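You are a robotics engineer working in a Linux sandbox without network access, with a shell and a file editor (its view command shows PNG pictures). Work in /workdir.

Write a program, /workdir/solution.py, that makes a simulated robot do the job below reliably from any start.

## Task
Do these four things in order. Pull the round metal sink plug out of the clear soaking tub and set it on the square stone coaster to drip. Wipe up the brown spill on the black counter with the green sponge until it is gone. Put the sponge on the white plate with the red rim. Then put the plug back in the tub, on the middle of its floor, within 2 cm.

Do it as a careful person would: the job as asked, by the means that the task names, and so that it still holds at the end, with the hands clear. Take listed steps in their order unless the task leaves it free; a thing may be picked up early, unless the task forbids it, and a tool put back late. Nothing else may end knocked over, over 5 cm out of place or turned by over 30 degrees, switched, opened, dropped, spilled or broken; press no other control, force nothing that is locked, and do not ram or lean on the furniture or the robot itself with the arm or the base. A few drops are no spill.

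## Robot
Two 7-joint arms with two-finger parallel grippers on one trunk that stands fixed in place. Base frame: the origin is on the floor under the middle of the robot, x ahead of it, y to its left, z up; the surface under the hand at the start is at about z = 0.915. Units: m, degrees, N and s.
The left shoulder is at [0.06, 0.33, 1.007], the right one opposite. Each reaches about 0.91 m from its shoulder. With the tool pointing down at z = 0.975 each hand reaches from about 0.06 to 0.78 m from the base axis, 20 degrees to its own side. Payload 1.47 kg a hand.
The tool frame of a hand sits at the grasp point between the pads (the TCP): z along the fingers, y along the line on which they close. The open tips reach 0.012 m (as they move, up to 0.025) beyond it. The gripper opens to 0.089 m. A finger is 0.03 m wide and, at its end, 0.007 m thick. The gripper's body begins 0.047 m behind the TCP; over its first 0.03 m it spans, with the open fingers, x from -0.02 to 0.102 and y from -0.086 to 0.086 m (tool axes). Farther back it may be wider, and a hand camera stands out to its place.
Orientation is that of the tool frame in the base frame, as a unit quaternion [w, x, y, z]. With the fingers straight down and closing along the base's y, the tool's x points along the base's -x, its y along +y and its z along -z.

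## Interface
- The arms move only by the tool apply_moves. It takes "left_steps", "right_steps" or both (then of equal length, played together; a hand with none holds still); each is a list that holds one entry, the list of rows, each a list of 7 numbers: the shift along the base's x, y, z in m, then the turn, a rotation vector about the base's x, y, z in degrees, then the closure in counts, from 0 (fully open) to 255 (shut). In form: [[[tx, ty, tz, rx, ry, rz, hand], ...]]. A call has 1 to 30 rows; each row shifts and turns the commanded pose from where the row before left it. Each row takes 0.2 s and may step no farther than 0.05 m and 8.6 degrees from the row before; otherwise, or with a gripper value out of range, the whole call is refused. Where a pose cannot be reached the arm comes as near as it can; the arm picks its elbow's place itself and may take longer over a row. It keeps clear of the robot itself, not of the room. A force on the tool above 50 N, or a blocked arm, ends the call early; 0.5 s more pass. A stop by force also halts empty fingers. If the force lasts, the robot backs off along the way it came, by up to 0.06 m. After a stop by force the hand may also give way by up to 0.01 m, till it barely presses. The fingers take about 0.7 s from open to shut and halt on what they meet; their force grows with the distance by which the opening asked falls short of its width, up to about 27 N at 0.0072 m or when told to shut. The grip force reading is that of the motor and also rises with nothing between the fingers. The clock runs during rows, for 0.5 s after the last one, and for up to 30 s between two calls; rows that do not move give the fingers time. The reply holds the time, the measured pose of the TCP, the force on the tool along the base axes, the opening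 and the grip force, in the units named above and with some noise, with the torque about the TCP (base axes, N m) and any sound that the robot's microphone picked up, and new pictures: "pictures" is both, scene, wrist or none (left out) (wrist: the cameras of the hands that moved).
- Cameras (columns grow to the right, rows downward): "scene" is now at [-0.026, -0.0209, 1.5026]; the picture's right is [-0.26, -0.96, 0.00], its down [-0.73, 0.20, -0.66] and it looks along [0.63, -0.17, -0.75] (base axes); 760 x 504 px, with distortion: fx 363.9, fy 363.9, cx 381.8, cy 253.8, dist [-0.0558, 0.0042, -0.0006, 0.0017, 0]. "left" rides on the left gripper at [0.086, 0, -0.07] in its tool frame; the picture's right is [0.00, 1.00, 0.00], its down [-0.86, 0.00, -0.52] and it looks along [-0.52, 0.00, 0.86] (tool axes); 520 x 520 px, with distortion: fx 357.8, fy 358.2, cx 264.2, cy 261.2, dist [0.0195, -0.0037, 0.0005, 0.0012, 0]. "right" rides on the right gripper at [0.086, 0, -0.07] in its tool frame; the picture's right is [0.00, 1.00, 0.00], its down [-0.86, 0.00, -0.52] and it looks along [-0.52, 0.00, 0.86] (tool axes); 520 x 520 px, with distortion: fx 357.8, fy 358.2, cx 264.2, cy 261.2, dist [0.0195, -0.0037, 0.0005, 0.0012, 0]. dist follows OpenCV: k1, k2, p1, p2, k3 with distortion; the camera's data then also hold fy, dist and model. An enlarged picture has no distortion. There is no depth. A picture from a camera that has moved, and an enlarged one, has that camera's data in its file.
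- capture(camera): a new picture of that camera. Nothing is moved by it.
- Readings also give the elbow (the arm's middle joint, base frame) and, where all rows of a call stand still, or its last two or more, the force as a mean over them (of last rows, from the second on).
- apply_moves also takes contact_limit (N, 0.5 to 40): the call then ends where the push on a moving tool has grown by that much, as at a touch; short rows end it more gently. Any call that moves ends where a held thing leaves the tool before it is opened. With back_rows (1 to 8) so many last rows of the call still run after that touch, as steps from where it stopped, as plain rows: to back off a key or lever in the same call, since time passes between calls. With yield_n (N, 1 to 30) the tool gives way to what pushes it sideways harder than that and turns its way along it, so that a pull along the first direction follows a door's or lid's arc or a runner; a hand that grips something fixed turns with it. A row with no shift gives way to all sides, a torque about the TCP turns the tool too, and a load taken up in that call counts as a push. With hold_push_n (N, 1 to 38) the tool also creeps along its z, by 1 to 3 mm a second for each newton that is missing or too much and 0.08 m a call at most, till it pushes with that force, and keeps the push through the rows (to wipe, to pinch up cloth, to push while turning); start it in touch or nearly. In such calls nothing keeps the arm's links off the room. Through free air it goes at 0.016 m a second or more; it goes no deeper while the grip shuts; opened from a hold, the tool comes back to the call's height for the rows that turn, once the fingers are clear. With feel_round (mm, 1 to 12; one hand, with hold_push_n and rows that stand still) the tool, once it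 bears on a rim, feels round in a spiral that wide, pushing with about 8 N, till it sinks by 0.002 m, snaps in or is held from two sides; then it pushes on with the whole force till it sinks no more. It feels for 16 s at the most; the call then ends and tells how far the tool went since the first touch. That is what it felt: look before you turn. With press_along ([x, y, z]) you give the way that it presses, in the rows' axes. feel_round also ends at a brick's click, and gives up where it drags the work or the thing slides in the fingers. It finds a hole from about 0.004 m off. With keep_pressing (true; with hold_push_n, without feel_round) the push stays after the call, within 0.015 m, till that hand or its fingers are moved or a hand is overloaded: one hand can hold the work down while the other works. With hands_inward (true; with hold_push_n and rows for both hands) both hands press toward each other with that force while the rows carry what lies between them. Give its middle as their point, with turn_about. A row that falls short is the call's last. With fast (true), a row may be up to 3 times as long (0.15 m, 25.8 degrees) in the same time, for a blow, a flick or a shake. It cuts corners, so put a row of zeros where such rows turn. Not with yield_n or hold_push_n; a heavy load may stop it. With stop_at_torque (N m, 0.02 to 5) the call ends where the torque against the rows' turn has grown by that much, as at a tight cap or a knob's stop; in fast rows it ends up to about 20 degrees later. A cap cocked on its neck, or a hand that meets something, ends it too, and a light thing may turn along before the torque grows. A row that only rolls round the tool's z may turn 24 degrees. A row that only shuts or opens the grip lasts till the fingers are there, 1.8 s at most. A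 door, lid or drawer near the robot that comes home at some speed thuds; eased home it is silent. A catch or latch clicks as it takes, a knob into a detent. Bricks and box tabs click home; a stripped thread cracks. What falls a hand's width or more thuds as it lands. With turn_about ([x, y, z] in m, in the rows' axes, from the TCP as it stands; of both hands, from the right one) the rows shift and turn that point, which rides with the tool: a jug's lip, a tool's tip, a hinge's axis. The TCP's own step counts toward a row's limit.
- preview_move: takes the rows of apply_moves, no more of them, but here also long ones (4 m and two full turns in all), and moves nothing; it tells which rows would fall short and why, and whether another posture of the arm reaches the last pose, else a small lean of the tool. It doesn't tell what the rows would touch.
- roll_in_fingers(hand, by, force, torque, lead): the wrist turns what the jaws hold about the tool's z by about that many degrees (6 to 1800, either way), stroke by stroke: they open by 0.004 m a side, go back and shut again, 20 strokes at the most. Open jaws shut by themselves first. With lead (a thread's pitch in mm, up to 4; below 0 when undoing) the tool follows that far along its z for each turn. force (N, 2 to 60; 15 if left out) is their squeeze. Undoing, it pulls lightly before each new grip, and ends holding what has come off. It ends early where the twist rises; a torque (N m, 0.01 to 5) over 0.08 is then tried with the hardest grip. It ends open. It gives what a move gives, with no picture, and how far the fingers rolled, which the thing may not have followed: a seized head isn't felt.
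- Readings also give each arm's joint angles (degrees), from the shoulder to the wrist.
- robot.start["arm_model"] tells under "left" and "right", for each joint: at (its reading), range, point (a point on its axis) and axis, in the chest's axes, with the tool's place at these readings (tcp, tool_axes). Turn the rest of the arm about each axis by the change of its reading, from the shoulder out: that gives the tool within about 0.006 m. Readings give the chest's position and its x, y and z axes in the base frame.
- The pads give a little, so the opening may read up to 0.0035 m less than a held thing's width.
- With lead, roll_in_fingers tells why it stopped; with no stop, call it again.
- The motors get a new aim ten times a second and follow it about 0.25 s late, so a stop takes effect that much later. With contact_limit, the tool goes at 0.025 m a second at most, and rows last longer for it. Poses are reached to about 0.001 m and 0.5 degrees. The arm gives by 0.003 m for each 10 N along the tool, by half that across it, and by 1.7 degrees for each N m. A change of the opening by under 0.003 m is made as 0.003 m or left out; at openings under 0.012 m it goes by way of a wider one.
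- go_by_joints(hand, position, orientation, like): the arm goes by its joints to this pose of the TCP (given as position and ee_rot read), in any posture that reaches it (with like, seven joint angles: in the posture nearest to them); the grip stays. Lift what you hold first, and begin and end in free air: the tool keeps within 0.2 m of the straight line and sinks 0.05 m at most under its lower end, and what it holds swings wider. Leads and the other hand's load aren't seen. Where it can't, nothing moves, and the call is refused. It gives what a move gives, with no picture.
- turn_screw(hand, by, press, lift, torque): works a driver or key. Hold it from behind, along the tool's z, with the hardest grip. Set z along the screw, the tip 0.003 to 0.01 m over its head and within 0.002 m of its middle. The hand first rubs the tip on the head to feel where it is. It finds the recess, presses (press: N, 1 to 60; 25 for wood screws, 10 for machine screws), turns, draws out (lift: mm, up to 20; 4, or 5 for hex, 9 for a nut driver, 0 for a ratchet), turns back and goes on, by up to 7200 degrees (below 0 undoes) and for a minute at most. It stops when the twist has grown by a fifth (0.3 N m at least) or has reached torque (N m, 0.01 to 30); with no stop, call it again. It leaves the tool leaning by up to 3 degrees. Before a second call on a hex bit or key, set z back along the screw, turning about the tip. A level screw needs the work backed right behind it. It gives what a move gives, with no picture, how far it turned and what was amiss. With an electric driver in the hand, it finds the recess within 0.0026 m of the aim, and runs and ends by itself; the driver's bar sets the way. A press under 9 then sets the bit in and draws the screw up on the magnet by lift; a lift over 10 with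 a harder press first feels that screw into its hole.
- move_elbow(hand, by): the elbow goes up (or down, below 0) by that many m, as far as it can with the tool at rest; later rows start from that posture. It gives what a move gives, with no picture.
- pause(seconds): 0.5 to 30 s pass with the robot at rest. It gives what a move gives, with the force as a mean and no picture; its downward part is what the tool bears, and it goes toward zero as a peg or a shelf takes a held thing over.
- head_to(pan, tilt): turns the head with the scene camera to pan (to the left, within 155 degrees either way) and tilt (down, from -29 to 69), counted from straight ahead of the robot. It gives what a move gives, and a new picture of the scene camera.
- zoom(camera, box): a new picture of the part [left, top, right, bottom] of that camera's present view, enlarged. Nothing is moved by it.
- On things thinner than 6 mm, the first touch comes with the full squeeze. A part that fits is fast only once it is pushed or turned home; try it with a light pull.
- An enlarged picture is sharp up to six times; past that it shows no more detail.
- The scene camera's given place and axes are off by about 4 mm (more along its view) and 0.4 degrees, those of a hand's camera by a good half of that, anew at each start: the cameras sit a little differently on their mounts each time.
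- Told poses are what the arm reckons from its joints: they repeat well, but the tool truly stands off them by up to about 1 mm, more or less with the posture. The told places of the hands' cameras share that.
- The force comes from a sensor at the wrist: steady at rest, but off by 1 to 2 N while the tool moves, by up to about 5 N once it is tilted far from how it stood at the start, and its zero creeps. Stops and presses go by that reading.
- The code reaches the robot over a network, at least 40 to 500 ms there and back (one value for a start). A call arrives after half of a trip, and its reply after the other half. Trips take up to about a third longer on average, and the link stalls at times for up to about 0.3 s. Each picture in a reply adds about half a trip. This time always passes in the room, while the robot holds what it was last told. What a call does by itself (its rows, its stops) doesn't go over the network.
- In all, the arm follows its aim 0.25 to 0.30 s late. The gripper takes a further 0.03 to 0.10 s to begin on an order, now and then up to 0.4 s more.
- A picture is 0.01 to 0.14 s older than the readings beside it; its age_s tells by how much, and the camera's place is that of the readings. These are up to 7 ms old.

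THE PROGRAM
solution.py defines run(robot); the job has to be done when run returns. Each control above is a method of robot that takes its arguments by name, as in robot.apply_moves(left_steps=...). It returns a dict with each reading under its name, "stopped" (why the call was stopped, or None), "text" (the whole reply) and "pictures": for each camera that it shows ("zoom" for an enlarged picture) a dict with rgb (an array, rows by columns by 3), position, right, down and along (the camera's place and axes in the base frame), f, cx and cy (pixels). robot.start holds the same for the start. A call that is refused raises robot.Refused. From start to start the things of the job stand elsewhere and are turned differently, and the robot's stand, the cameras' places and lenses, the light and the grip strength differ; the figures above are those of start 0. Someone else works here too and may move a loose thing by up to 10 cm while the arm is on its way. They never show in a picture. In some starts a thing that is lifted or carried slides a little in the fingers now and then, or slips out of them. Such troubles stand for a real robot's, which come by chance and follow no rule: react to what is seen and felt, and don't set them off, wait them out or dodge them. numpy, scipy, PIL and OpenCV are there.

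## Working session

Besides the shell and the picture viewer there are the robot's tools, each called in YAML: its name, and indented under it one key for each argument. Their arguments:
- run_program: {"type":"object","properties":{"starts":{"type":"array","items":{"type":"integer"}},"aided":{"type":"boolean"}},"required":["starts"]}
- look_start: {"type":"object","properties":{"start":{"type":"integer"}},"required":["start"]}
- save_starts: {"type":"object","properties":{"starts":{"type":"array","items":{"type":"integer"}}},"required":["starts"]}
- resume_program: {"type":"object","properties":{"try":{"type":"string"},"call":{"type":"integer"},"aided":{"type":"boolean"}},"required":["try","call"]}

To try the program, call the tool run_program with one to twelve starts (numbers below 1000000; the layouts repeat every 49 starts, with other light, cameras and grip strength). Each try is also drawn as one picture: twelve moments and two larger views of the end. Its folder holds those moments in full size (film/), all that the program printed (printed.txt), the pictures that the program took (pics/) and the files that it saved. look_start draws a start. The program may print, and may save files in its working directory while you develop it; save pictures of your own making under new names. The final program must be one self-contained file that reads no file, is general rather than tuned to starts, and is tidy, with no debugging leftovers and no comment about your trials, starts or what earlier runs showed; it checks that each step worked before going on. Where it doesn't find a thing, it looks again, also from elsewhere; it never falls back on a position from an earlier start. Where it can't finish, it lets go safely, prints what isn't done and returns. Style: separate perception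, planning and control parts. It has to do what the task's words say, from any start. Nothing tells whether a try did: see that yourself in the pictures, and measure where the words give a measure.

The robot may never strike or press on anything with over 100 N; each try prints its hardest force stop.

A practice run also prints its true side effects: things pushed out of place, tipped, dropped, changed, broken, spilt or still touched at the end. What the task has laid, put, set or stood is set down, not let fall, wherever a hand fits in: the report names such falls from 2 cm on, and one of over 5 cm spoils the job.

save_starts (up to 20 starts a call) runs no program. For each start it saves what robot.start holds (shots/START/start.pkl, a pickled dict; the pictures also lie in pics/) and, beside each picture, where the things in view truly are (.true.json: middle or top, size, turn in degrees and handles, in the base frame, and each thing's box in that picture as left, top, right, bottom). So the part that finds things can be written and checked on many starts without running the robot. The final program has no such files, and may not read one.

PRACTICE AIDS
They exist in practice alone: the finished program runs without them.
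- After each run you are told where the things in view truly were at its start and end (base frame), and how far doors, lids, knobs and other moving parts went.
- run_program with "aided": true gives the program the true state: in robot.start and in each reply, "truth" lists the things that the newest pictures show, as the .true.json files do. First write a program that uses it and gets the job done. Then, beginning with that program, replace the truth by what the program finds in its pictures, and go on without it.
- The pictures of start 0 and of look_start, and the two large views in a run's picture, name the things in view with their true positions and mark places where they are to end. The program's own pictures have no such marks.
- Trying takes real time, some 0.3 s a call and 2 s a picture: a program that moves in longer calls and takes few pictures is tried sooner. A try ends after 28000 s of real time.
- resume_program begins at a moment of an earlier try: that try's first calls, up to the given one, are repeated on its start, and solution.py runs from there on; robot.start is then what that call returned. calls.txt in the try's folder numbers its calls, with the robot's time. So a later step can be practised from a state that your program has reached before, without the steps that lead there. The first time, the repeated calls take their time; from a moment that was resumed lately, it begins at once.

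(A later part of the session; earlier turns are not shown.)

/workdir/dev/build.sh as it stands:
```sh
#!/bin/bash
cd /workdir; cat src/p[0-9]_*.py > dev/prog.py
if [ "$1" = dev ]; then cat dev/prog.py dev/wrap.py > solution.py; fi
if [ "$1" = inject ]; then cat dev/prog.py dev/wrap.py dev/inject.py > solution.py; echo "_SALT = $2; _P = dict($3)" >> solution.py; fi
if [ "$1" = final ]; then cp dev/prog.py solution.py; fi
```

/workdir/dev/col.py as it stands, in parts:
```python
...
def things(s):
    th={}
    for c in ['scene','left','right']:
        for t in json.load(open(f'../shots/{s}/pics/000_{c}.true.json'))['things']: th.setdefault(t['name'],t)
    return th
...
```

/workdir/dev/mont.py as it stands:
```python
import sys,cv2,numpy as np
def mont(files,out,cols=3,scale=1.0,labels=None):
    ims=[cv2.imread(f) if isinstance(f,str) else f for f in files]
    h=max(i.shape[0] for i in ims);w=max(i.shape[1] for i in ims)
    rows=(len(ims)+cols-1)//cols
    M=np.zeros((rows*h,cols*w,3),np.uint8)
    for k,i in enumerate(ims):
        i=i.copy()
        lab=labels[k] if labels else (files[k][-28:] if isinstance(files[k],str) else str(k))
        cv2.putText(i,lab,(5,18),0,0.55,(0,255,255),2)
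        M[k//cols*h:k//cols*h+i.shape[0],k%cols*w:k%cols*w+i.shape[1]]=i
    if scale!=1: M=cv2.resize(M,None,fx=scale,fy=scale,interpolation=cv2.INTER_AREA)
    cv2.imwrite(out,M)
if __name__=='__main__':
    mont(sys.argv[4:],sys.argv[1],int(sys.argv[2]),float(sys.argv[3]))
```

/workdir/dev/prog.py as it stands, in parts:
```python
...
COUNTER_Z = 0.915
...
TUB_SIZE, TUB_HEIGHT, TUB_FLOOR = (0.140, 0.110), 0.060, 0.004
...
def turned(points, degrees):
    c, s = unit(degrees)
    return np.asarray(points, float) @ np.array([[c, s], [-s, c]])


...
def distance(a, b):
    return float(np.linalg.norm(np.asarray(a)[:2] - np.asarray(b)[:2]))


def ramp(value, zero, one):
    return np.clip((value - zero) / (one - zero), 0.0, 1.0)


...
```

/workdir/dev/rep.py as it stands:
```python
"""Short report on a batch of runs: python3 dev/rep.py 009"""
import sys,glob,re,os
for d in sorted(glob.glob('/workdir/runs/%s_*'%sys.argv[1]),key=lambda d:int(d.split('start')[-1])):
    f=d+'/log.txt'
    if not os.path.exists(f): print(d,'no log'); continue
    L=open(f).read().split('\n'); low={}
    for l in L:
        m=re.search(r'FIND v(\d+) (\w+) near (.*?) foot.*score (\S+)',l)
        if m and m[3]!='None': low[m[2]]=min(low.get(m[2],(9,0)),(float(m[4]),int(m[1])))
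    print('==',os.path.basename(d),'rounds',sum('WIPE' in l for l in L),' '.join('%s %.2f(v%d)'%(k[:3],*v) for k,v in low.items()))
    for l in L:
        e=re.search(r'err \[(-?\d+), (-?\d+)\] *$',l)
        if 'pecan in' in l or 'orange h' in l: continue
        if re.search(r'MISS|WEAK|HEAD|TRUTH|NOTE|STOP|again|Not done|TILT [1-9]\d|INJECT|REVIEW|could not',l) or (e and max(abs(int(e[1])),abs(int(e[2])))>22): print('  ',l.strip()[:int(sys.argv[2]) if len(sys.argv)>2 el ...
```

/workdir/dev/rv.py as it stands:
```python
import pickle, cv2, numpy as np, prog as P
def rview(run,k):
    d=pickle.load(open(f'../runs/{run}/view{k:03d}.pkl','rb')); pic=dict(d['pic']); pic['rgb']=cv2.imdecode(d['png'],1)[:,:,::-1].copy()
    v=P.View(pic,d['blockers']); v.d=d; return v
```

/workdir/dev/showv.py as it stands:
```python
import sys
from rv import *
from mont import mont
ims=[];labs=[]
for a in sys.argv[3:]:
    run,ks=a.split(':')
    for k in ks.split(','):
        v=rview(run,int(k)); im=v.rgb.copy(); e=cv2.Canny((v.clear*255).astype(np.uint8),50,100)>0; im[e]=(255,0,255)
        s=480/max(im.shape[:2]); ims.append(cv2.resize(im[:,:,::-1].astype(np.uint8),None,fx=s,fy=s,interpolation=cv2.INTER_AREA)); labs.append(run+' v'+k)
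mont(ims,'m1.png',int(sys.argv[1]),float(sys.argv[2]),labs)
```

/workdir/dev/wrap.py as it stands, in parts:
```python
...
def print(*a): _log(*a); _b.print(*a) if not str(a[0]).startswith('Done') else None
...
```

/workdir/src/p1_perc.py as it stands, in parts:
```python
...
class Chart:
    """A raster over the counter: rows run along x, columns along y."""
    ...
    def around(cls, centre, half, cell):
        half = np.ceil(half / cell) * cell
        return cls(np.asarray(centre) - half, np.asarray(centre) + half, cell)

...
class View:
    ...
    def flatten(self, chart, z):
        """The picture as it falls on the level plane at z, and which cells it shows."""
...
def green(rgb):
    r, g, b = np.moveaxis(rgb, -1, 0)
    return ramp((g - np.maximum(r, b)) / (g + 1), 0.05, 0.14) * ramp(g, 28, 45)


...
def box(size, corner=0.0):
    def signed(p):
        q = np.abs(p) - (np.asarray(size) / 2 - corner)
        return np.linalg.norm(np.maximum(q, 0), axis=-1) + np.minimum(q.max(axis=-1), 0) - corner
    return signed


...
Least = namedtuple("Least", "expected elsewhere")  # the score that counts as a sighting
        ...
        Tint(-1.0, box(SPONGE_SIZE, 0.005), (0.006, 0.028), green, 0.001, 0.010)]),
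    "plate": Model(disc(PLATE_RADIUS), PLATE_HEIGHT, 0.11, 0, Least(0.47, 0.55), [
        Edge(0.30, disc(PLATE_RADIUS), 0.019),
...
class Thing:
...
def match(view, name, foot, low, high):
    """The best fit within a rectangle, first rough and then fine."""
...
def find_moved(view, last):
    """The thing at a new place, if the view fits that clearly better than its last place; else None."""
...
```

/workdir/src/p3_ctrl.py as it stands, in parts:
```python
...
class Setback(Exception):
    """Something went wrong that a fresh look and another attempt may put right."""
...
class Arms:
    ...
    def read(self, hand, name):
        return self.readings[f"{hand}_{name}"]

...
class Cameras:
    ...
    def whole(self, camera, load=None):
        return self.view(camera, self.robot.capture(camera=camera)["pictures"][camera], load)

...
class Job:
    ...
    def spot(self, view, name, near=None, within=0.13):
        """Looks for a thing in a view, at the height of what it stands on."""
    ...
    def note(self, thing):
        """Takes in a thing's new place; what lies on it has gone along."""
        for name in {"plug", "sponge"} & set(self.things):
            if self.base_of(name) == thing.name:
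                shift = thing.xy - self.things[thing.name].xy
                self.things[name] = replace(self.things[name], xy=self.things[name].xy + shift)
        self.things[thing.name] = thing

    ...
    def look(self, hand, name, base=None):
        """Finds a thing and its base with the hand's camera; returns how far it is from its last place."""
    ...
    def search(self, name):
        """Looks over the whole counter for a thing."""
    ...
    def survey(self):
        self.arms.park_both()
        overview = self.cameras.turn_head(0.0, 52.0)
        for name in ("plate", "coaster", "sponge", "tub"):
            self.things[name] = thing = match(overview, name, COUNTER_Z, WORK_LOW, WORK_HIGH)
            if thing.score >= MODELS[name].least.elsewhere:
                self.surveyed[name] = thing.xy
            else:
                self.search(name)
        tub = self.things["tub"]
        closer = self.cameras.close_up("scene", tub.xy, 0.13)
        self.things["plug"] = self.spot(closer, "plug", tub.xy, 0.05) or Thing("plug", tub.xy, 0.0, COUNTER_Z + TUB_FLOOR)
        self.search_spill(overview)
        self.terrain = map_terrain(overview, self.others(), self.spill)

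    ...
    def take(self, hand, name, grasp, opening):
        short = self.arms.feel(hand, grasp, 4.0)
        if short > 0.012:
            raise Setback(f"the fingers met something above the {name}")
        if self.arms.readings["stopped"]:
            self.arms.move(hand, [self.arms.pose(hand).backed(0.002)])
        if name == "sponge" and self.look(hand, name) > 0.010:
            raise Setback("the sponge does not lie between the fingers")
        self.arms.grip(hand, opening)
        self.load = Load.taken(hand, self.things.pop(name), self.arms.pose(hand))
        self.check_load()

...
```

run_program:
  starts: [49,50,52,53,58,63,64,69,71,73,76,78]
  aided: true

```text
start 49: the program ran to its end; ended at 201 s after 95 calls; force stops 0; side effects: none; picture: runs/012_start49/film.png
truly, at the start (base frame, m): plug middle [0.639, 0.07, 0.932], turned -90.0 degrees; travertine coaster middle [0.344, 0.127, 0.919], turned -8.0 degrees; green sponge middle [0.68, 0.28, 0.93]; side plate middle [0.321, -0.147, 0.925], turned 28.0 degrees; soak tub top [0.639, 0.07, 0.919], turned -90.0 degrees
truly, at the end (base frame, m): plug middle [0.636, 0.065, 0.932], turned -97.0 degrees; travertine coaster middle [0.344, 0.127, 0.919], turned -8.0 degrees; green sponge middle [0.32, -0.152, 0.936]; side plate middle [0.321, -0.147, 0.925], turned 28.0 degrees; soak tub top [0.639, 0.07, 0.919], turned -90.0 degrees
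truly, parts that move: citrus press lever turns from 0 (shut) to 92 (open) degrees: 0 at the start, 0 to 0 on the way, 0 at the end; pecan cracker lever turns from 0 (shut) to 92 (open) degrees: 0 at the start, 0 to 0 on the way, 0 at the end
Trying again: the plug is not in the fingers.

start 50: the program ran to its end; ended at 235 s after 108 calls; force stops 0; side effects: none; picture: runs/012_start50/film.png
truly, at the start (base frame, m): plug middle [0.633, 0.02, 0.932], turned -90.0 degrees; travertine coaster middle [0.343, 0.053, 0.919], turned -67.0 degrees; green sponge middle [0.68, 0.23, 0.93]; side plate middle [0.421, -0.178, 0.925], turned 49.0 degrees; soak tub top [0.633, 0.02, 0.919], turned -90.0 degrees; soaking tub middle [0.633, 0.02, 0.945], turned -90.0 degrees
truly, at the end (base frame, m): plug middle [0.632, 0.018, 0.932], turned -101.0 degrees; travertine coaster middle [0.343, 0.053, 0.919], turned -67.0 degrees; green sponge middle [0.424, -0.181, 0.936]; side plate middle [0.421, -0.178, 0.925], turned 49.0 degrees
truly, parts that move: citrus press lever turns from 0 (shut) to 92 (open) degrees: 0 at the start, 0 to 0 on the way, 0 at the end; pecan cracker lever turns from 0 (shut) to 92 (open) degrees: 0 at the start, 0 to 0 on the way, 0 at the end
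Trying again: the sponge does not lie between the fingers.
Looking again: the plate is not where it was last seen.

start 52: the program ran to its end; ended at 268 s after 105 calls; force stops 0; side effects: none; picture: runs/012_start52/film.png
truly, at the start (base frame, m): plug middle [0.652, 0.02, 0.932], turned -90.0 degrees; travertine coaster middle [0.273, 0.199, 0.919], turned 29.0 degrees; green sponge middle [0.73, 0.23, 0.93]; side plate middle [0.466, -0.224, 0.925], turned 88.0 degrees; soak tub top [0.652, 0.02, 0.919], turned -90.0 degrees; soaking tub middle [0.652, 0.02, 0.945], turned -90.0 degrees; nut dish middle [0.692, -0.21, 0.938], turned -90.0 degrees; pecan in its shell middle [0.595, -0.385, 0.931], turned -90.0 degrees; pecan in its shell middle [0.595, -0.417, 0.931], turned -83.0 degrees
truly, at the end (base frame, m): plug middle [0.651, 0.022, 0.932], turned -88.0 degrees; travertine coaster middle [0.273, 0.199, 0.919], turned 29.0 degrees; green sponge middle [0.468, -0.227, 0.936]; side plate middle [0.466, -0.224, 0.925], turned 88.0 degrees; soak tub top [0.652, 0.02, 0.919], turned -90.0 degrees
truly, parts that move: citrus press lever turns from 0 (shut) to 92 (open) degrees: 0 at the start, 0 to 0 on the way, 0 at the end; pecan cracker lever turns from 0 (shut) to 92 (open) degrees: 0 at the start, 0 to 0 on the way, 0 at the end
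Looking again: the coaster is not where it was last seen.
Trying again: the sponge does not lie between the fingers.

start 53: the program ran to its end; ended at 242 s after 96 calls; force stops 0; side effects: none; picture: runs/012_start53/film.png
truly, at the start (base frame, m): plug middle [0.49, 0.02, 0.932], turned -90.0 degrees; travertine coaster middle [0.263, 0.035, 0.919], turned -175.0 degrees; green sponge middle [0.73, 0.23, 0.93]; side plate middle [0.336, -0.347, 0.925], turned -167.0 degrees; soak tub top [0.49, 0.02, 0.919], turned -90.0 degrees; soaking tub middle [0.49, 0.02, 0.945], turned -90.0 degrees; nut dish middle [0.53, -0.21, 0.938], turned -90.0 degrees
truly, at the end (base frame, m): plug middle [0.488, 0.019, 0.932], turned -91.0 degrees; travertine coaster middle [0.263, 0.035, 0.919], turned -175.0 degrees; green sponge middle [0.332, -0.347, 0.936]; side plate middle [0.336, -0.347, 0.925], turned -167.0 degrees; soak tub top [0.49, 0.02, 0.919], turned -90.0 degrees
truly, parts that move: citrus press lever turns from 0 (shut) to 92 (open) degrees: 0 at the start, 0 to 0 on the way, 0 at the end
Looking again: the plate is not where it was last seen.

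start 58: the program ran to its end; ended at 291 s after 108 calls; force stops 0; side effects: none; picture: runs/012_start58/film.png
truly, at the start (base frame, m): plug middle [0.448, -0.03, 0.932], turned -90.0 degrees; travertine coaster middle [0.264, -0.187, 0.919], turned 30.0 degrees; green sponge middle [0.68, 0.18, 0.93]; side plate middle [0.294, -0.391, 0.925], turned -12.0 degrees; soak tub top [0.448, -0.03, 0.919], turned -90.0 degrees; nut dish middle [0.488, -0.26, 0.938], turned -90.0 degrees; soaking tub middle [0.448, -0.03, 0.945], turned -90.0 degrees; pecan in its shell middle [0.545, -0.435, 0.931], turned -90.0 degrees; pecan in its shell middle [0.545, -0.467, 0.931], turned -83.0 degrees; pecan in its shell middle [0.545, -0.499, 0.931], turned -96.0 degrees; pecan in its shell middle [0.545, -0.531, 0.931], turned -92.0 degrees
truly, at the end (base frame, m): plug middle [0.447, -0.033, 0.932], turned -80.0 degrees; travertine coaster middle [0.264, -0.187, 0.919], turned 30.0 degrees; green sponge middle [0.291, -0.39, 0.936]; side plate middle [0.294, -0.391, 0.925], turned -12.0 degrees; soak tub top [0.45, -0.03, 0.919], turned -89.0 degrees
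truly, parts that move: citrus press lever turns from 0 (shut) to 92 (open) degrees: 0 at the start, 0 to 0 on the way, 0 at the end
Trying again: the sponge does not lie between the fingers.
Looking again: the plate is not where it was last seen.
Looking again: the tub is not where it was last seen.

start 63: the program ran to its end; ended at 294 s after 133 calls; force stops 0; side effects: none; picture: runs/012_start63/film.png
truly, at the start (base frame, m): plug middle [0.537, 0.02, 0.932], turned -90.0 degrees; travertine coaster middle [0.34, 0.081, 0.919], turned 6.0 degrees; green sponge middle [0.78, 0.23, 0.93]; side plate middle [0.375, -0.207, 0.925], turned 10.0 degrees; soak tub top [0.537, 0.02, 0.919], turned -90.0 degrees; soaking tub middle [0.537, 0.02, 0.945], turned -90.0 degrees; nut dish middle [0.577, -0.21, 0.938], turned -90.0 degrees
truly, at the end (base frame, m): plug middle [0.568, 0.014, 0.932], turned -89.0 degrees; travertine coaster middle [0.34, 0.081, 0.919], turned 6.0 degrees; green sponge middle [0.376, -0.206, 0.936]; side plate middle [0.375, -0.207, 0.925], turned 10.0 degrees
truly, parts that move: citrus press lever turns from 0 (shut) to 92 (open) degrees: 0 at the start, 0 to 0 on the way, 0 at the end
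Looking again: the tub is not where it was last seen.
Looking again: the coaster is not where it was last seen.
Trying again: the fingers met something above the sponge.
Looking again: the plate is not where it was last seen.

start 64: the program ran to its end; ended at 225 s after 101 calls; force stops 0; side effects: none; picture: runs/012_start64/film.png
truly, at the start (base frame, m): plug middle [0.531, 0.07, 0.932], turned -90.0 degrees; travertine coaster middle [0.34, 0.245, 0.919], turned 131.0 degrees; green sponge middle [0.78, 0.28, 0.93]; side plate middle [0.385, -0.143, 0.925], turned 6.0 degrees; soak tub top [0.531, 0.07, 0.919], turned -90.0 degrees; soaking tub middle [0.531, 0.07, 0.945], turned -90.0 degrees; nut dish middle [0.571, -0.16, 0.938], turned -90.0 degrees
truly, at the end (base frame, m): plug middle [0.528, 0.068, 0.932], turned -94.0 degrees; travertine coaster middle [0.34, 0.245, 0.919], turned 131.0 degrees; green sponge middle [0.383, -0.144, 0.936]; side plate middle [0.385, -0.143, 0.925], turned 6.0 degrees; soak tub top [0.531, 0.07, 0.919], turned -90.0 degrees
truly, parts that move: citrus press lever turns from 0 (shut) to 92 (open) degrees: 0 at the start, 0 to 0 on the way, 0 at the end

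start 69: the program ran to its end; ended at 302 s after 122 calls; force stops 0; side effects: none; picture: runs/012_start69/film.png
truly, at the start (base frame, m): plug middle [0.565, -0.03, 0.932], turned -90.0 degrees; travertine coaster middle [0.404, 0.086, 0.919], turned -22.0 degrees; green sponge middle [0.78, 0.18, 0.93]; side plate middle [0.386, -0.258, 0.925], turned 25.0 degrees; soak tub top [0.565, -0.03, 0.919], turned -90.0 degrees; soaking tub middle [0.565, -0.03, 0.945], turned -90.0 degrees; nut dish middle [0.605, -0.26, 0.938], turned -90.0 degrees
truly, at the end (base frame, m): plug middle [0.565, -0.032, 0.932], turned -100.0 degrees; travertine coaster middle [0.404, 0.086, 0.919], turned -22.0 degrees; green sponge middle [0.392, -0.262, 0.936]; side plate middle [0.386, -0.258, 0.925], turned 25.0 degrees; soak tub top [0.565, -0.03, 0.919], turned -90.0 degrees
truly, parts that move: citrus press lever turns from 0 (shut) to 92 (open) degrees: 0 at the start, 0 to 0 on the way, 0 at the end
Trying again: the sponge does not lie between the fingers.
Looking again: the plate is not where it was last seen.

start 71: the program ran to its end; ended at 218 s after 99 calls; force stops 0; side effects: none; picture: runs/012_start71/film.png
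truly, at the start (base frame, m): plug middle [0.584, 0.02, 0.932], turned -90.0 degrees; travertine coaster middle [0.432, 0.103, 0.919], turned -29.0 degrees; green sponge middle [0.83, 0.23, 0.93]; side plate middle [0.426, -0.233, 0.925], turned 23.0 degrees; soak tub top [0.584, 0.02, 0.919], turned -90.0 degrees; soaking tub middle [0.584, 0.02, 0.945], turned -90.0 degrees; nut dish middle [0.624, -0.21, 0.938], turned -90.0 degrees
truly, at the end (base frame, m): plug middle [0.581, 0.016, 0.932], turned -91.0 degrees; travertine coaster middle [0.432, 0.103, 0.919], turned -29.0 degrees; green sponge middle [0.429, -0.236, 0.936]; side plate middle [0.426, -0.233, 0.925], turned 23.0 degrees

start 73: the program ran to its end; ended at 236 s after 106 calls; force stops 0; side effects: none; picture: runs/012_start73/film.png
truly, at the start (base frame, m): plug middle [0.5, -0.016, 0.932], turned -90.0 degrees; travertine coaster middle [0.361, 0.099, 0.919], turned -72.0 degrees; green sponge middle [0.68, 0.23, 0.93]; side plate middle [0.288, -0.265, 0.925], turned 17.0 degrees; soak tub top [0.5, -0.016, 0.919], turned -90.0 degrees; soaking tub middle [0.5, -0.016, 0.945], turned -90.0 degrees; nut dish middle [0.54, -0.246, 0.938], turned -90.0 degrees; pecan in its shell middle [0.545, -0.385, 0.931], turned -90.0 degrees
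truly, at the end (base frame, m): plug middle [0.501, -0.018, 0.932], turned -90.0 degrees; travertine coaster middle [0.361, 0.099, 0.919], turned -72.0 degrees; green sponge middle [0.29, -0.273, 0.936]; side plate middle [0.288, -0.265, 0.925], turned 17.0 degrees; soak tub top [0.5, -0.016, 0.919], turned -90.0 degrees
truly, parts that move: citrus press lever turns from 0 (shut) to 92 (open) degrees: 0 at the start, 0 to 0 on the way, 0 at the end
Trying again: the sponge does not lie between the fingers.

start 76: the program ran to its end; ended at 356 s after 164 calls; force stops 0; side effects: none; picture: runs/012_start76/film.png
truly, at the start (base frame, m): plug middle [0.5, 0.054, 0.932], turned -90.0 degrees; travertine coaster middle [0.226, 0.198, 0.919], turned 84.0 degrees; green sponge middle [0.68, 0.23, 0.93]; side plate middle [0.316, -0.215, 0.925], turned 16.0 degrees; soak tub top [0.5, 0.054, 0.919], turned -90.0 degrees; soaking tub middle [0.5, 0.054, 0.945], turned -90.0 degrees; nut dish middle [0.54, -0.176, 0.938], turned -90.0 degrees
truly, at the end (base frame, m): plug middle [0.227, 0.203, 0.937], turned -60.0 degrees; travertine coaster middle [0.226, 0.198, 0.919], turned 84.0 degrees; green sponge middle [0.68, 0.23, 0.93]; side plate middle [0.316, -0.215, 0.925], turned 16.0 degrees; soak tub top [0.5, 0.054, 0.919], turned -90.0 degrees
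truly, parts that move: citrus press lever turns from 0 (shut) to 92 (open) degrees: 0 at the start, 0 to 0 on the way, 0 at the end
Trying again: the sponge does not lie between the fingers.
Trying again: the sponge does not lie between the fingers.
Trying again: the sponge does not lie between the fingers.
Trying again: the sponge does not lie between the fingers.
Trying again: the sponge does not lie between the fingers.
Trying again: the sponge does not lie between the fingers.
Trying again: the sponge does not lie between the fingers.
Trying again: the sponge does not lie between the fingers.
Trying again: the sponge does not lie between the fingers.
Trying again: the sponge does not lie between the fingers.
Trying again: the sponge does not lie between the fingers.
Trying again: the sponge does not lie between the fingers.
Trying again: the sponge does not lie between the fingers.
Trying again: the sponge does not lie between the fingers.
Trying again: the sponge does not lie between the fingers.
Not done: wiping up the spill, putting the sponge on the plate, putting the plug back in the tub, checking the result (too many attempts failed).

start 78: the program ran to its end; ended at 213 s after 110 calls; force stops 0; side effects: none; picture: runs/012_start78/film.png
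truly, at the start (base frame, m): plug middle [0.515, 0.07, 0.932], turned -90.0 degrees; travertine coaster middle [0.38, 0.129, 0.919], turned 117.0 degrees; green sponge middle [0.78, 0.28, 0.93]; side plate middle [0.365, -0.134, 0.925], turned -71.0 degrees; soak tub top [0.515, 0.07, 0.919], turned -90.0 degrees; nut dish middle [0.555, -0.16, 0.938], turned -90.0 degrees; soaking tub middle [0.515, 0.07, 0.945], turned -90.0 degrees; pecan in its shell middle [0.645, -0.335, 0.931], turned -90.0 degrees; pecan in its shell middle [0.645, -0.367, 0.931], turned -83.0 degrees
truly, at the end (base frame, m): plug middle [0.516, 0.068, 0.932], turned -91.0 degrees; travertine coaster middle [0.38, 0.129, 0.919], turned 117.0 degrees; green sponge middle [0.364, -0.134, 0.936]; side plate middle [0.365, -0.134, 0.925], turned -71.0 degrees; soak tub top [0.515, 0.07, 0.919], turned -90.0 degrees
truly, parts that move: citrus press lever turns from 0 (shut) to 92 (open) degrees: 0 at the start, 0 to 0 on the way, 0 at the end
Trying again: the sponge does not lie between the fingers.
```

```bash
cd /workdir/dev; python3 rep.py 012 150 | grep -v -E "HEAD|MISS|WEAK" | grep -v "err \[" ; grep -n -A14 "INJECT" ../runs/012_start76/log.txt | cut -c1-170 | sed -n 1,5p; grep -E "sponge" ../runs/012_start76/log.txt | head -20 | cut -c1-170
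```

```text
== 012_start49 rounds 2 plu 0.59(v24) tub 0.58(v13) coa 0.84(v31) pla 0.70(v25) spo 0.88(v11)
   INJECT belief sponge [ 0.051 -0.045]
   INJECT belief coaster [-0.05 -0.06]
   #73 t157 l n2  p[0.3424, 0.125, 0.9825] F[-0.4, 0.2, -0.2] w0.0000 ff22.8 q4 138 q7 -4 el[-0.01, 0.36, 1.3] STOP stopped in row 2 (left hand): the hel
   Trying again: the plug is not in the fingers.
== 012_start50 rounds 3 plu 0.58(v32) tub 0.66(v15) coa 0.78(v15) pla 0.25(v24) spo 0.75(v11)
   INJECT grasp sponge [-0.004  0.027]
   Trying again: the sponge does not lie between the fingers.
   INJECT belief plate [-0.074 -0.057]
   Looking again: the plate is not where it was last seen.
   INJECT belief coaster [-0.038 -0.029]
== 012_start52 rounds 2 plu 0.57(v31) tub 0.65(v23) coa 0.63(v8) pla 0.76(v35) spo 0.59(v7)
   INJECT belief coaster [0.039 0.022]
   Looking again: the coaster is not where it was last seen.
   INJECT grasp sponge [-0.007  0.008]
   Trying again: the sponge does not lie between the fingers.
== 012_start53 rounds 2 plu 0.57(v34) tub 0.46(v33) coa 0.88(v13) pla 0.53(v21) spo 0.91(v10)
   INJECT belief plate [-0.04   0.017]
   Looking again: the plate is not where it was last seen.
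   INJECT belief coaster [ 0.046 -0.004]
   INJECT belief tub [-0.058  0.045]
== 012_start58 rounds 2 plu 0.46(v40) tub 0.42(v33) coa 0.87(v7) pla 0.52(v24) spo 0.95(v11)
   INJECT belief sponge [-0.064  0.005]
   INJECT grasp sponge [-0.001  0.016]
   Trying again: the sponge does not lie between the fingers.
   INJECT belief plate [0.016 0.045]
   Looking again: the plate is not where it was last seen.
   INJECT belief tub [ 0.034 -0.039]
   Looking again: the tub is not where it was last seen.
== 012_start63 rounds 3 plu 0.51(v4) tub 0.36(v4) coa 0.53(v10) pla 0.31(v35) spo 0.67(v13)
   INJECT belief tub [0.078 0.059]
   Looking again: the tub is not where it was last seen.
   INJECT belief coaster [ 0.053 -0.047]
   Looking again: the coaster is not where it was last seen.
   INJECT grasp sponge [ 0.03  -0.016]
   Trying again: the fingers met something above the sponge.
   INJECT belief plate [0.064 0.02 ]
   Looking again: the plate is not where it was last seen.
   INJECT belief tub [0.061 0.004]
   TRUTH moved soak tub [0.537, 0.02, 0.919] -> [0.569, 0.013, 0.919] tilt None
   TRUTH moved soaking tub [0.537, 0.02, 0.945] -> [0.569, 0.013, 0.945] tilt 0
== 012_start64 rounds 2 plu 0.43(v3) tub 0.46(v32) coa 0.67(v7) pla 0.75(v29) spo 0.95(v11)
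   INJECT belief tub [0.003 0.091]
   INJECT belief coaster [0.052 0.049]
   INJECT belief sponge [ 0.028 -0.06 ]
== 012_start69 rounds 2 plu 0.51(v3) tub 0.44(v42) coa 0.85(v24) pla 0.23(v31) spo 0.80(v23)
   INJECT belief tub [0.035 0.075]
   INJECT belief sponge [ 0.011 -0.061]
   INJECT grasp sponge [-0.011  0.016]
   Trying again: the sponge does not lie between the fingers.
   INJECT belief plate [ 0.082 -0.015]
   Looking again: the plate is not where it was last seen.
== 012_start71 rounds 2 plu 0.58(v2) tub 0.53(v31) coa 0.83(v25) pla 0.73(v28) spo 0.88(v12)
   INJECT belief tub [ 0.013 -0.055]
   INJECT belief coaster [0.036 0.035]
== 012_start73 rounds 3 plu 0.50(v31) tub 0.48(v35) coa 0.80(v8) pla 0.72(v28) spo 0.70(v17)
   INJECT belief tub [0.041 0.052]
   INJECT belief coaster [-0.008  0.042]
   INJECT grasp sponge [-0.002  0.039]
   Trying again: the sponge does not lie between the fingers.
   INJECT belief coaster [-0.053  0.037]
== 012_start76 rounds 0 plu 0.49(v3) tub 0.89(v5) coa 0.87(v8) pla 0.85(v7) spo 0.54(v42)
   INJECT belief tub [-0.022 -0.036]
   INJECT belief sponge [0.065 0.03 ]
   Trying again: the sponge does not lie between the fingers.
   Trying again: the sponge does not lie between the fingers.
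   Trying again: the sponge does not lie between the fingers.
   Trying again: the sponge does not lie between the fingers.
   Trying again: the sponge does not lie between the fingers.
   Trying again: the sponge does not lie between the fingers.
   Trying again: the sponge does not lie between the fingers.
   Trying again: the sponge does not lie between the fingers.
   Trying again: the sponge does not lie between the fingers.
   Trying again: the sponge does not lie between the fingers.
   Trying again: the sponge does not lie between the fingers.
   Trying again: the sponge does not lie between the fingers.
   Trying again: the sponge does not lie between the fingers.
   Trying again: the sponge does not lie between the fingers.
   Trying again: the sponge does not lie between the fingers.
   Not done: wiping up the spill, putting the sponge on the plate, putting the plug back in the tub, checking the result (too many attempts failed).
== 012_start78 rounds 2 plu 0.56(v36) tub 0.48(v35) coa 0.78(v21) pla 0.75(v32) spo 0.87(v12)
   INJECT belief tub [0.004 0.041]
   INJECT grasp sponge [0.01  0.019]
   Trying again: the sponge does not lie between the fingers.
10:   INJECT belief tub [-0.022 -0.036]
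11-  #6 t26 l n16  p[0.1994, 0.5809, 1.2306] F[0.1, 0.1, 0.2] w0.0887 ff0.1 q4 97 q7 -34 el[-0.08, 0.36, 1.27] 
12-  #7 t32 r n20  p[0.4848, 0.0172, 1.0613] F[0.0, 0.1, 0.2] w0.0405 ff0.0 q4 84 q7 6 el[0.17, -0.27, 1.28] 
13-   FIND v4 tub near [0.482, 0.024] foot 0.915 -> [0.498, 0.054] yaw 90 score 0.90 err [-2, 0] 
14-   FIND v4 plug near [0.501, 0.046] foot 0.919 -> [0.496, 0.05] yaw 0 score 0.77 err [-4, -4] 
   SURVEY sponge [0.679, 0.229] score 0.72 err [-1, -1]
   FIND v7 sponge near [0.679, 0.229] foot 0.915 -> [0.679, 0.231] yaw 87 score 0.72 err [-1, 1] 
   INJECT belief sponge [0.065 0.03 ]
   FIND v11 sponge near [0.744, 0.259] foot 0.915 -> [0.68, 0.231] yaw 88 score 0.81 err [0, 1] 
   FIND v12 sponge near [0.68, 0.231] foot 0.915 -> [0.68, 0.227] yaw 88 score 0.77 err [0, -3] 
   FIND v13 sponge near [0.68, 0.227] foot 0.915 -> [0.679, 0.223] yaw 88 score 0.64 err [-1, -7] 
   FIND v14 sponge near [0.679, 0.223] foot 0.915 -> [0.693, 0.198] yaw 0 score 0.56 err [13, -32] 
Trying again: the sponge does not lie between the fingers.
   FIND v15 sponge near [0.693, 0.198] foot 0.915 -> [0.679, 0.231] yaw 88 score 0.72 err [-1, 1] 
   FIND v16 sponge near [0.679, 0.231] foot 0.915 -> [0.679, 0.227] yaw 92 score 0.77 err [-1, -3] 
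   FIND v17 sponge near [0.679, 0.227] foot 0.915 -> [0.678, 0.222] yaw 90 score 0.64 err [-2, -8] 
   FIND v18 sponge near [0.678, 0.222] foot 0.915 -> [0.694, 0.198] yaw 2 score 0.56 err [14, -32] 
Trying again: the sponge does not lie between the fingers.
   FIND v19 sponge near [0.694, 0.198] foot 0.915 -> [0.678, 0.23] yaw 90 score 0.71 err [-2, 0] 
   FIND v20 sponge near [0.678, 0.23] foot 0.915 -> [0.68, 0.228] yaw 90 score 0.76 err [0, -2] 
   FIND v21 sponge near [0.68, 0.228] foot 0.915 -> [0.679, 0.222] yaw 90 score 0.63 err [-1, -8] 
   FIND v22 sponge near [0.679, 0.222] foot 0.915 -> [0.693, 0.197] yaw 0 score 0.58 err [13, -33] 
Trying again: the sponge does not lie between the fingers.
   FIND v23 sponge near [0.693, 0.197] foot 0.915 -> [0.678, 0.231] yaw 90 score 0.71 err [-2, 1] 
   FIND v24 sponge near [0.678, 0.231] foot 0.915 -> [0.679, 0.227] yaw 90 score 0.77 err [-1, -3] 
```

```bash
cd /workdir/dev; sed -n '/INJECT belief tub \[0.061/,/Done: putting the plug back/p' ../runs/012_start63/log.txt | cut -c1-170; grep -h -E "FIND v[0-9]+ plate.*(MISS|WEAK)" ../runs/012_*/log.txt | cut -c1-150; python3 showv.py 4 0.9 012_start76:11,12,13,14 012_start53:21,22 012_start58:24,25 012_start50:24,25 012_start52:8,9
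```

```text
   INJECT belief tub [0.061 0.004]
  #118 t258 l n2  p[0.3436, 0.0858, 0.9816] F[-0.4, -0.2, -0.6] w0.0208 ff28.4 q4 134 q7 -7 el[0.0, 0.33, 1.3] 
  #119 t262 l n16  p[0.601, 0.0243, 1.0333] F[-0.3, 0.0, -0.1] w0.0208 ff28.2 q4 63 q7 4 el[0.24, 0.25, 1.23] 
   truth plug [0.344, 0.084, 0.938] -> [0.601, 0.023, 1.013] tilt 2
   TRUTH moved soak tub [0.537, 0.02, 0.919] -> [0.569, 0.013, 0.919] tilt None
   TRUTH moved soaking tub [0.537, 0.02, 0.945] -> [0.569, 0.013, 0.945] tilt 0
   FIND v44 tub near [0.601, 0.024] foot 0.915 -> [0.57, 0.015] yaw 86 score 0.53 err [1, 2] 
  #121 t264 l n2  p[0.5705, 0.0145, 1.0322] F[-0.3, -0.1, -0.5] w0.0208 ff27.6 q4 72 q7 5 el[0.22, 0.26, 1.25] 
   truth plug [0.601, 0.023, 1.013] -> [0.57, 0.014, 1.012] tilt 2
   FIND v45 tub near [0.57, 0.015] foot 0.915 -> [0.568, 0.014] yaw 86 score 0.76 err [-1, 1] 
  #123 t266 l n1  p[0.5684, 0.0149, 1.0331] F[-0.2, -0.2, -0.5] w0.0208 ff27.5 q4 72 q7 5 el[0.22, 0.26, 1.25] 
  #124 t272 l n30 {'contact_limit': 3.0} p[0.5686, 0.0146, 0.9536] F[-0.3, 0.1, 0.4] w0.0208 ff27.6 q4 85 q7 5 el[0.22, 0.26, 1.25] touch
  #125 t274 l n2  p[0.5686, 0.0145, 0.9536] F[-0.2, -0.2, 0.1] w0.0404 ff0.1 q4 85 q7 5 el[0.22, 0.26, 1.25] 
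  #126 t276 l n6  p[0.569, 0.015, 1.0634] F[0.0, -0.3, -0.4] w0.0404 ff0.0 q4 66 q7 5 el[0.22, 0.25, 1.24] 
   FIND v46 tub near [0.568, 0.014] foot 0.915 -> [0.569, 0.015] yaw 86 score 0.84 err [0, 2] 
   FIND v46 plug near [0.57, 0.016] foot 0.919 -> [0.568, 0.017] yaw 0 score 0.77 err [0, 3] 
Done: putting the plug back in the tub.
   FIND v24 plate near [0.347, -0.24] foot 0.915 -> [0.472, -0.183] yaw 0 score 0.25 err [51, -5] MISS
   FIND v25 plate near [0.347, -0.24] foot 0.915 -> [0.472, -0.183] yaw 0 score 0.25 err [51, -5] MISS
   FIND v20 plate near [0.291, -0.331] foot 0.915 -> [0.332, -0.349] yaw 0 score 0.55 err [-4, -2] MISS
   FIND v21 plate near [0.291, -0.331] foot 0.915 -> [0.332, -0.349] yaw 0 score 0.53 err [-4, -2] MISS
   FIND v24 plate near [0.316, -0.341] foot 0.915 -> [0.295, -0.391] yaw 0 score 0.52 err [1, 0] MISS
   FIND v25 plate near [0.316, -0.341] foot 0.915 -> [0.295, -0.391] yaw 0 score 0.53 err [1, 0] MISS
   FIND v35 plate near [0.442, -0.187] foot 0.915 -> [0.379, -0.205] yaw 0 score 0.31 err [4, 2] MISS
   FIND v36 plate near [0.442, -0.187] foot 0.915 -> [0.379, -0.205] yaw 0 score 0.31 err [4, 2] MISS
   FIND v31 plate near [0.475, -0.273] foot 0.915 -> [0.384, -0.252] yaw 0 score 0.23 err [-2, 6] MISS
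   FIND v32 plate near [0.475, -0.273] foot 0.915 -> [0.379, -0.249] yaw 0 score 0.24 err [-7, 9] MISS
```

View /workdir/dev/m1.png

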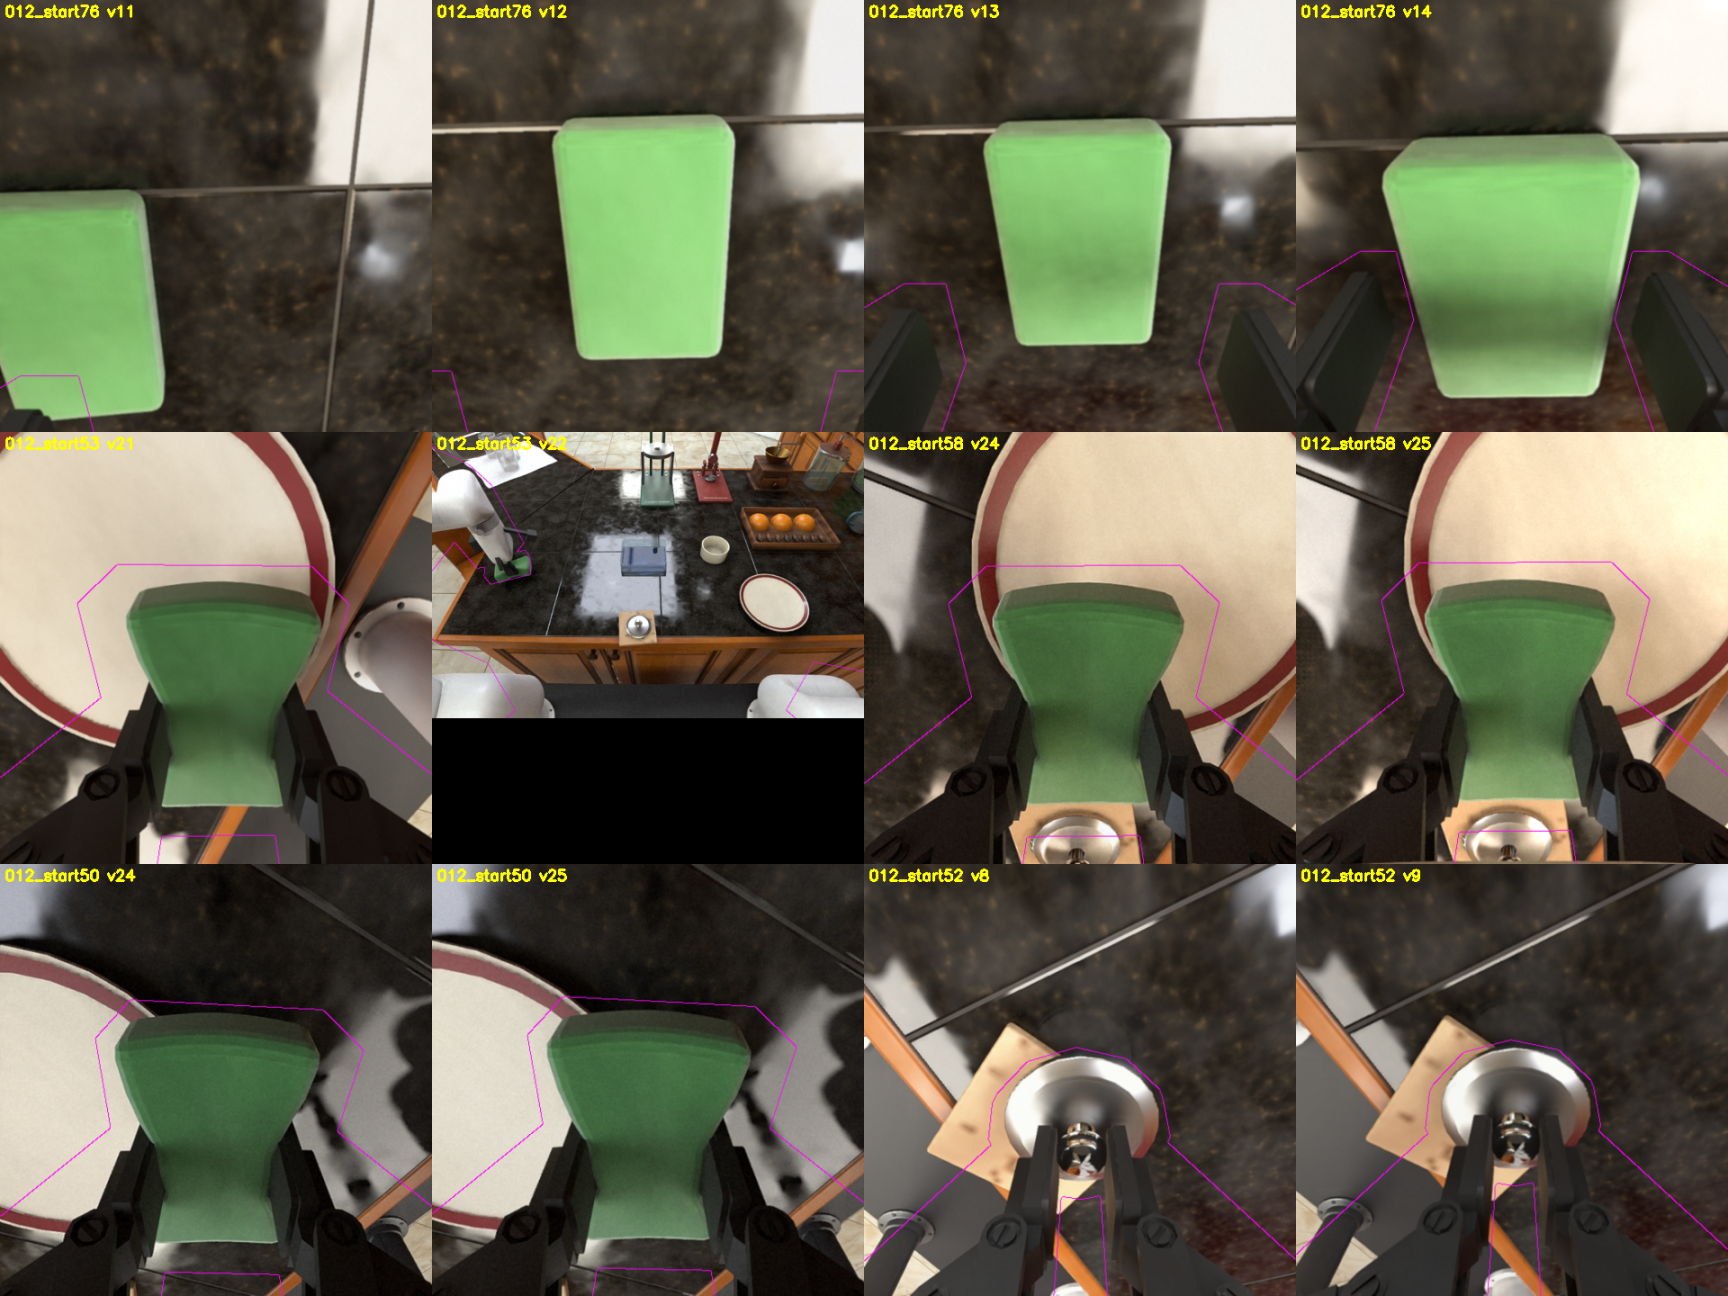

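```bash
cd /workdir/dev; python3 - <<'E'
from rv import *
v=rview('012_start76',14); h,w=v.rgb.shape[:2]; s=w/432
for p in ((210,150),(210,160),(210,200),(210,310),(100,80),(380,50)): 
    c=v.rgb[int(p[1]*s)-2:int(p[1]*s)+3,int(p[0]*s)-2:int(p[0]*s)+3].mean((0,1)); r,g,b=c; print(p,c.round(),'old %.2f new %.2f'%((g-max(r,b))/g,(g-(r+b)/2)/g))
E
cd /workdir; python3 - <<'E'
p='src/p1_perc.py'; s=open(p).read()
s=s.replace('''    return ramp((g - np.maximum(r, b)) / (g + 1), 0.05, 0.14) * ramp(g, 28, 45)''','''    return ramp((g - (r + b) / 2) / (g + 1), 0.08, 0.16) * ramp((g - r) / (g + 1), -0.04, 0.03) * ramp(g, 28, 45)''')
s=s.replace('Least(0.47, 0.55)','Least(0.45, 0.50)')
open(p,'w').write(s)
p='src/p3_ctrl.py'; s=open(p).read()
s=s.replace('''        if name == "sponge" and self.look(hand, name) > 0.010:
            raise Setback("the sponge does not lie between the fingers")
''','''        moved = find_moved(self.cameras.whole(hand), self.things[name]) if name == "sponge" else None
        if moved:
            self.note(moved)
            raise Setback("the sponge does not lie between the fingers")
''')
s=s.replace('''        self.things["plug"] = self.spot(closer, "plug", tub.xy, 0.05) or Thing("plug", tub.xy, 0.0, COUNTER_Z + TUB_FLOOR)
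''','''        self.things["plug"] = self.spot(closer, "plug", tub.xy, 0.05) or replace(tub, name="plug", score=0.0)
''')
open(p,'w').write(s)
E
dev/build.sh dev; cd dev; python3 lint.py; cat > t_sponge.py <<'E'
import os; os.environ['OMP_NUM_THREADS']='1'; os.environ['OPENBLAS_NUM_THREADS']='1'
from rv import *
import pickle,sys,glob,re,multiprocessing as mp
cv2.setNumThreads(1)
def job(a):
    run,k,foot,xy,yaw,sc=a; v=rview(run,k); T=v.d['truth'].get('green sponge')
    t=P.match(v,'sponge',foot,xy-0.04,xy+0.04); c=np.array(T['centre'][:2])
    return run[4:],k,'head' if v.position[2]>1.4 else 'wrist%.0f'%((v.position[2]-0.915)//0.04*4),t.score,sc,P.distance(t.xy,c),P.distance(xy,c)
if __name__=='__main__':
    J=[]
    for d in sorted(glob.glob('../runs/009_*')+glob.glob('../runs/01[12]_*')):
        for l in open(d+'/log.txt'):
            m=re.search(r'FIND v(\d+) sponge near (.*?) foot (\S+) -> \[(\S+), (\S+)\] yaw (\S+) score (\S+)',l)
            if m and 'MISS' not in l and '(old)' not in l and not ('76' in d and int(m[1])>18): J.append((os.path.basename(d),int(m[1]),float(m[3]),np.array([float(m[4]),float(m[5])]),float(m[6]),float(m[7])))
    with mp.Pool(2) as p: R=p.map(job,J,4)
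    for cam in sorted({r[2] for r in R}):
        rs=[r for r in R if r[2]==cam]
        print(cam,len(rs),'lowest new:',' '.join('%.2f(%s v%d)'%(r[3],r[0],r[1]) for r in sorted(rs,key=lambda r:r[3])[:4]),'| old min %.2f'%min(r[4] for r in rs),'| err new max %.1f p90 %.1f old max %.1f p90 %.1f'%(1e3*max(r[5] for r in rs),1e3*np.percentile([r[5] for r in rs],90),1e3*max(r[6] for r in rs),1e3*np.percentile([r[6] for r in rs],90)))
E
python3 t_sponge.py; python3 t_scores.py '01[12]_*' sponge 5
```

```text
(210, 150) [124. 144. 101.] old 0.14 new 0.22
(210, 160) [128. 166. 105.] old 0.23 new 0.30
(210, 200) [146. 214. 123.] old 0.32 new 0.37
(210, 310) [ 89. 120.  68.] old 0.26 new 0.35
(100, 80) [42. 34. 24.] old -0.24 new 0.02
(380, 50) [254. 250. 243.] old -0.02 new 0.00
undefined {}
unused ['run']
odd attrs []
long [] 1339 lines
head 92 lowest new: 0.53(start18 v1) 0.54(start25 v1) 0.55(start15 v1) 0.55(start1 v1) | old min 0.58 | err new max 34.0 p90 17.2 old max 25.5 p90 12.5
wrist12 56 lowest new: 0.55(start76 v17) 0.56(start76 v13) 0.72(start73 v13) 0.73(start73 v16) | old min 0.64 | err new max 10.6 p90 3.4 old max 8.2 p90 3.4
wrist16 1 lowest new: 0.87(start69 v14) | old min 0.93 | err new max 2.8 p90 2.8 old max 1.4 p90 1.4
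wrist20 94 lowest new: 0.63(start76 v15) 0.63(start76 v16) 0.64(start76 v12) 0.75(start76 v11) | old min 0.72 | err new max 6.4 p90 3.0 old max 7.1 p90 3.6
wrist24 4 lowest new: 0.93(start5 v20) 0.94(start26 v21) 0.96(start58 v29) 0.97(start6 v20) | old min 0.97 | err new max 2.5 p90 2.2 old max 3.2 p90 2.8
wrist8 55 lowest new: 0.56(start76 v14) 0.57(start76 v18) 0.62(start73 v17) 0.65(start73 v14) | old min 0.56 | err new max 35.7 p90 4.9 old max 34.9 p90 4.1
sponge head whole 46 median 0.21 0.40 start21 v12 [0.836, 0.056] | 0.34 start58 v26 [0.791, -0.04] | 0.34 start58 v36 [0.791, -0.04] | 0.34 start58 v21 [0.791, -0.04]
sponge head zoom 22 median 0.00 0.08 start7 v29 [0.28, -0.082] | 0.03 start76 v3 [0.616, 0.152] | 0.00 start19 v15 [0.292, 0.011] | 0.00 start6 v2 [0.452, 0.12]
sponge wrist whole 13 median 0.00 0.01 start71 v33 [0.51, 0.062] | 0.00 start13 v8 [0.251, -0.012] | 0.00 start13 v28 [0.25, -0.01] | 0.00 start15 v10 [0.305, 0.088]
sponge wrist zoom 96 median 0.00 0.52 start19 v5 [0.771, -0.009] | 0.08 start49 v29 [0.787, 0.057] | 0.04 start69 v17 [0.849, 0.045] | 0.01 start19 v25 [0.276, 0.013]
```

```bash
cd /workdir/dev; cat > t_gm.py <<'E'
from rv import *
from mont import mont
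import sys
ims=[];labs=[]
def old(rgb):
    r,g,b=np.moveaxis(rgb,-1,0); return P.ramp((g-np.maximum(r,b))/(g+1),0.05,0.14)*P.ramp(g,28,45)
for a in sys.argv[1:]:
    run,k=a.split(':'); v=rview(run,int(k)); T=v.d['truth']['green sponge']; c=np.array(T['centre'][:2])
    ch=P.Chart.around(c,0.09,0.0009); out=P.box(P.SPONGE_SIZE)(P.turned(ch.xy-c,-90)); edge=np.abs(out)<0.0005; row=[]
    fl=[v.flatten(ch,0.915+h) for h in (0.006,0.028)]
    for im in [np.clip(fl[0][0]*1.3,0,255),np.clip(fl[1][0]*1.3,0,255)]+[np.dstack([f(fl[0][0]),f(fl[1][0]),0.5*~(fl[0][1]&fl[1][1])])*255 for f in (old,P.green)]:
        im=im.copy(); im[edge]=(255,0,255); row.append(im[::-1,::-1,::-1].astype(np.uint8))
    ims.append(np.hstack(row).copy()); labs.append(a[4:])
mont(ims,'m1.png',2,1.0,labs)
E
python3 t_gm.py 012_start76:12 012_start76:13 012_start76:14 012_start73:14 009_start18:1 011_start15:1 009_start25:1 011_start6:11
```

```text
(no output)
```

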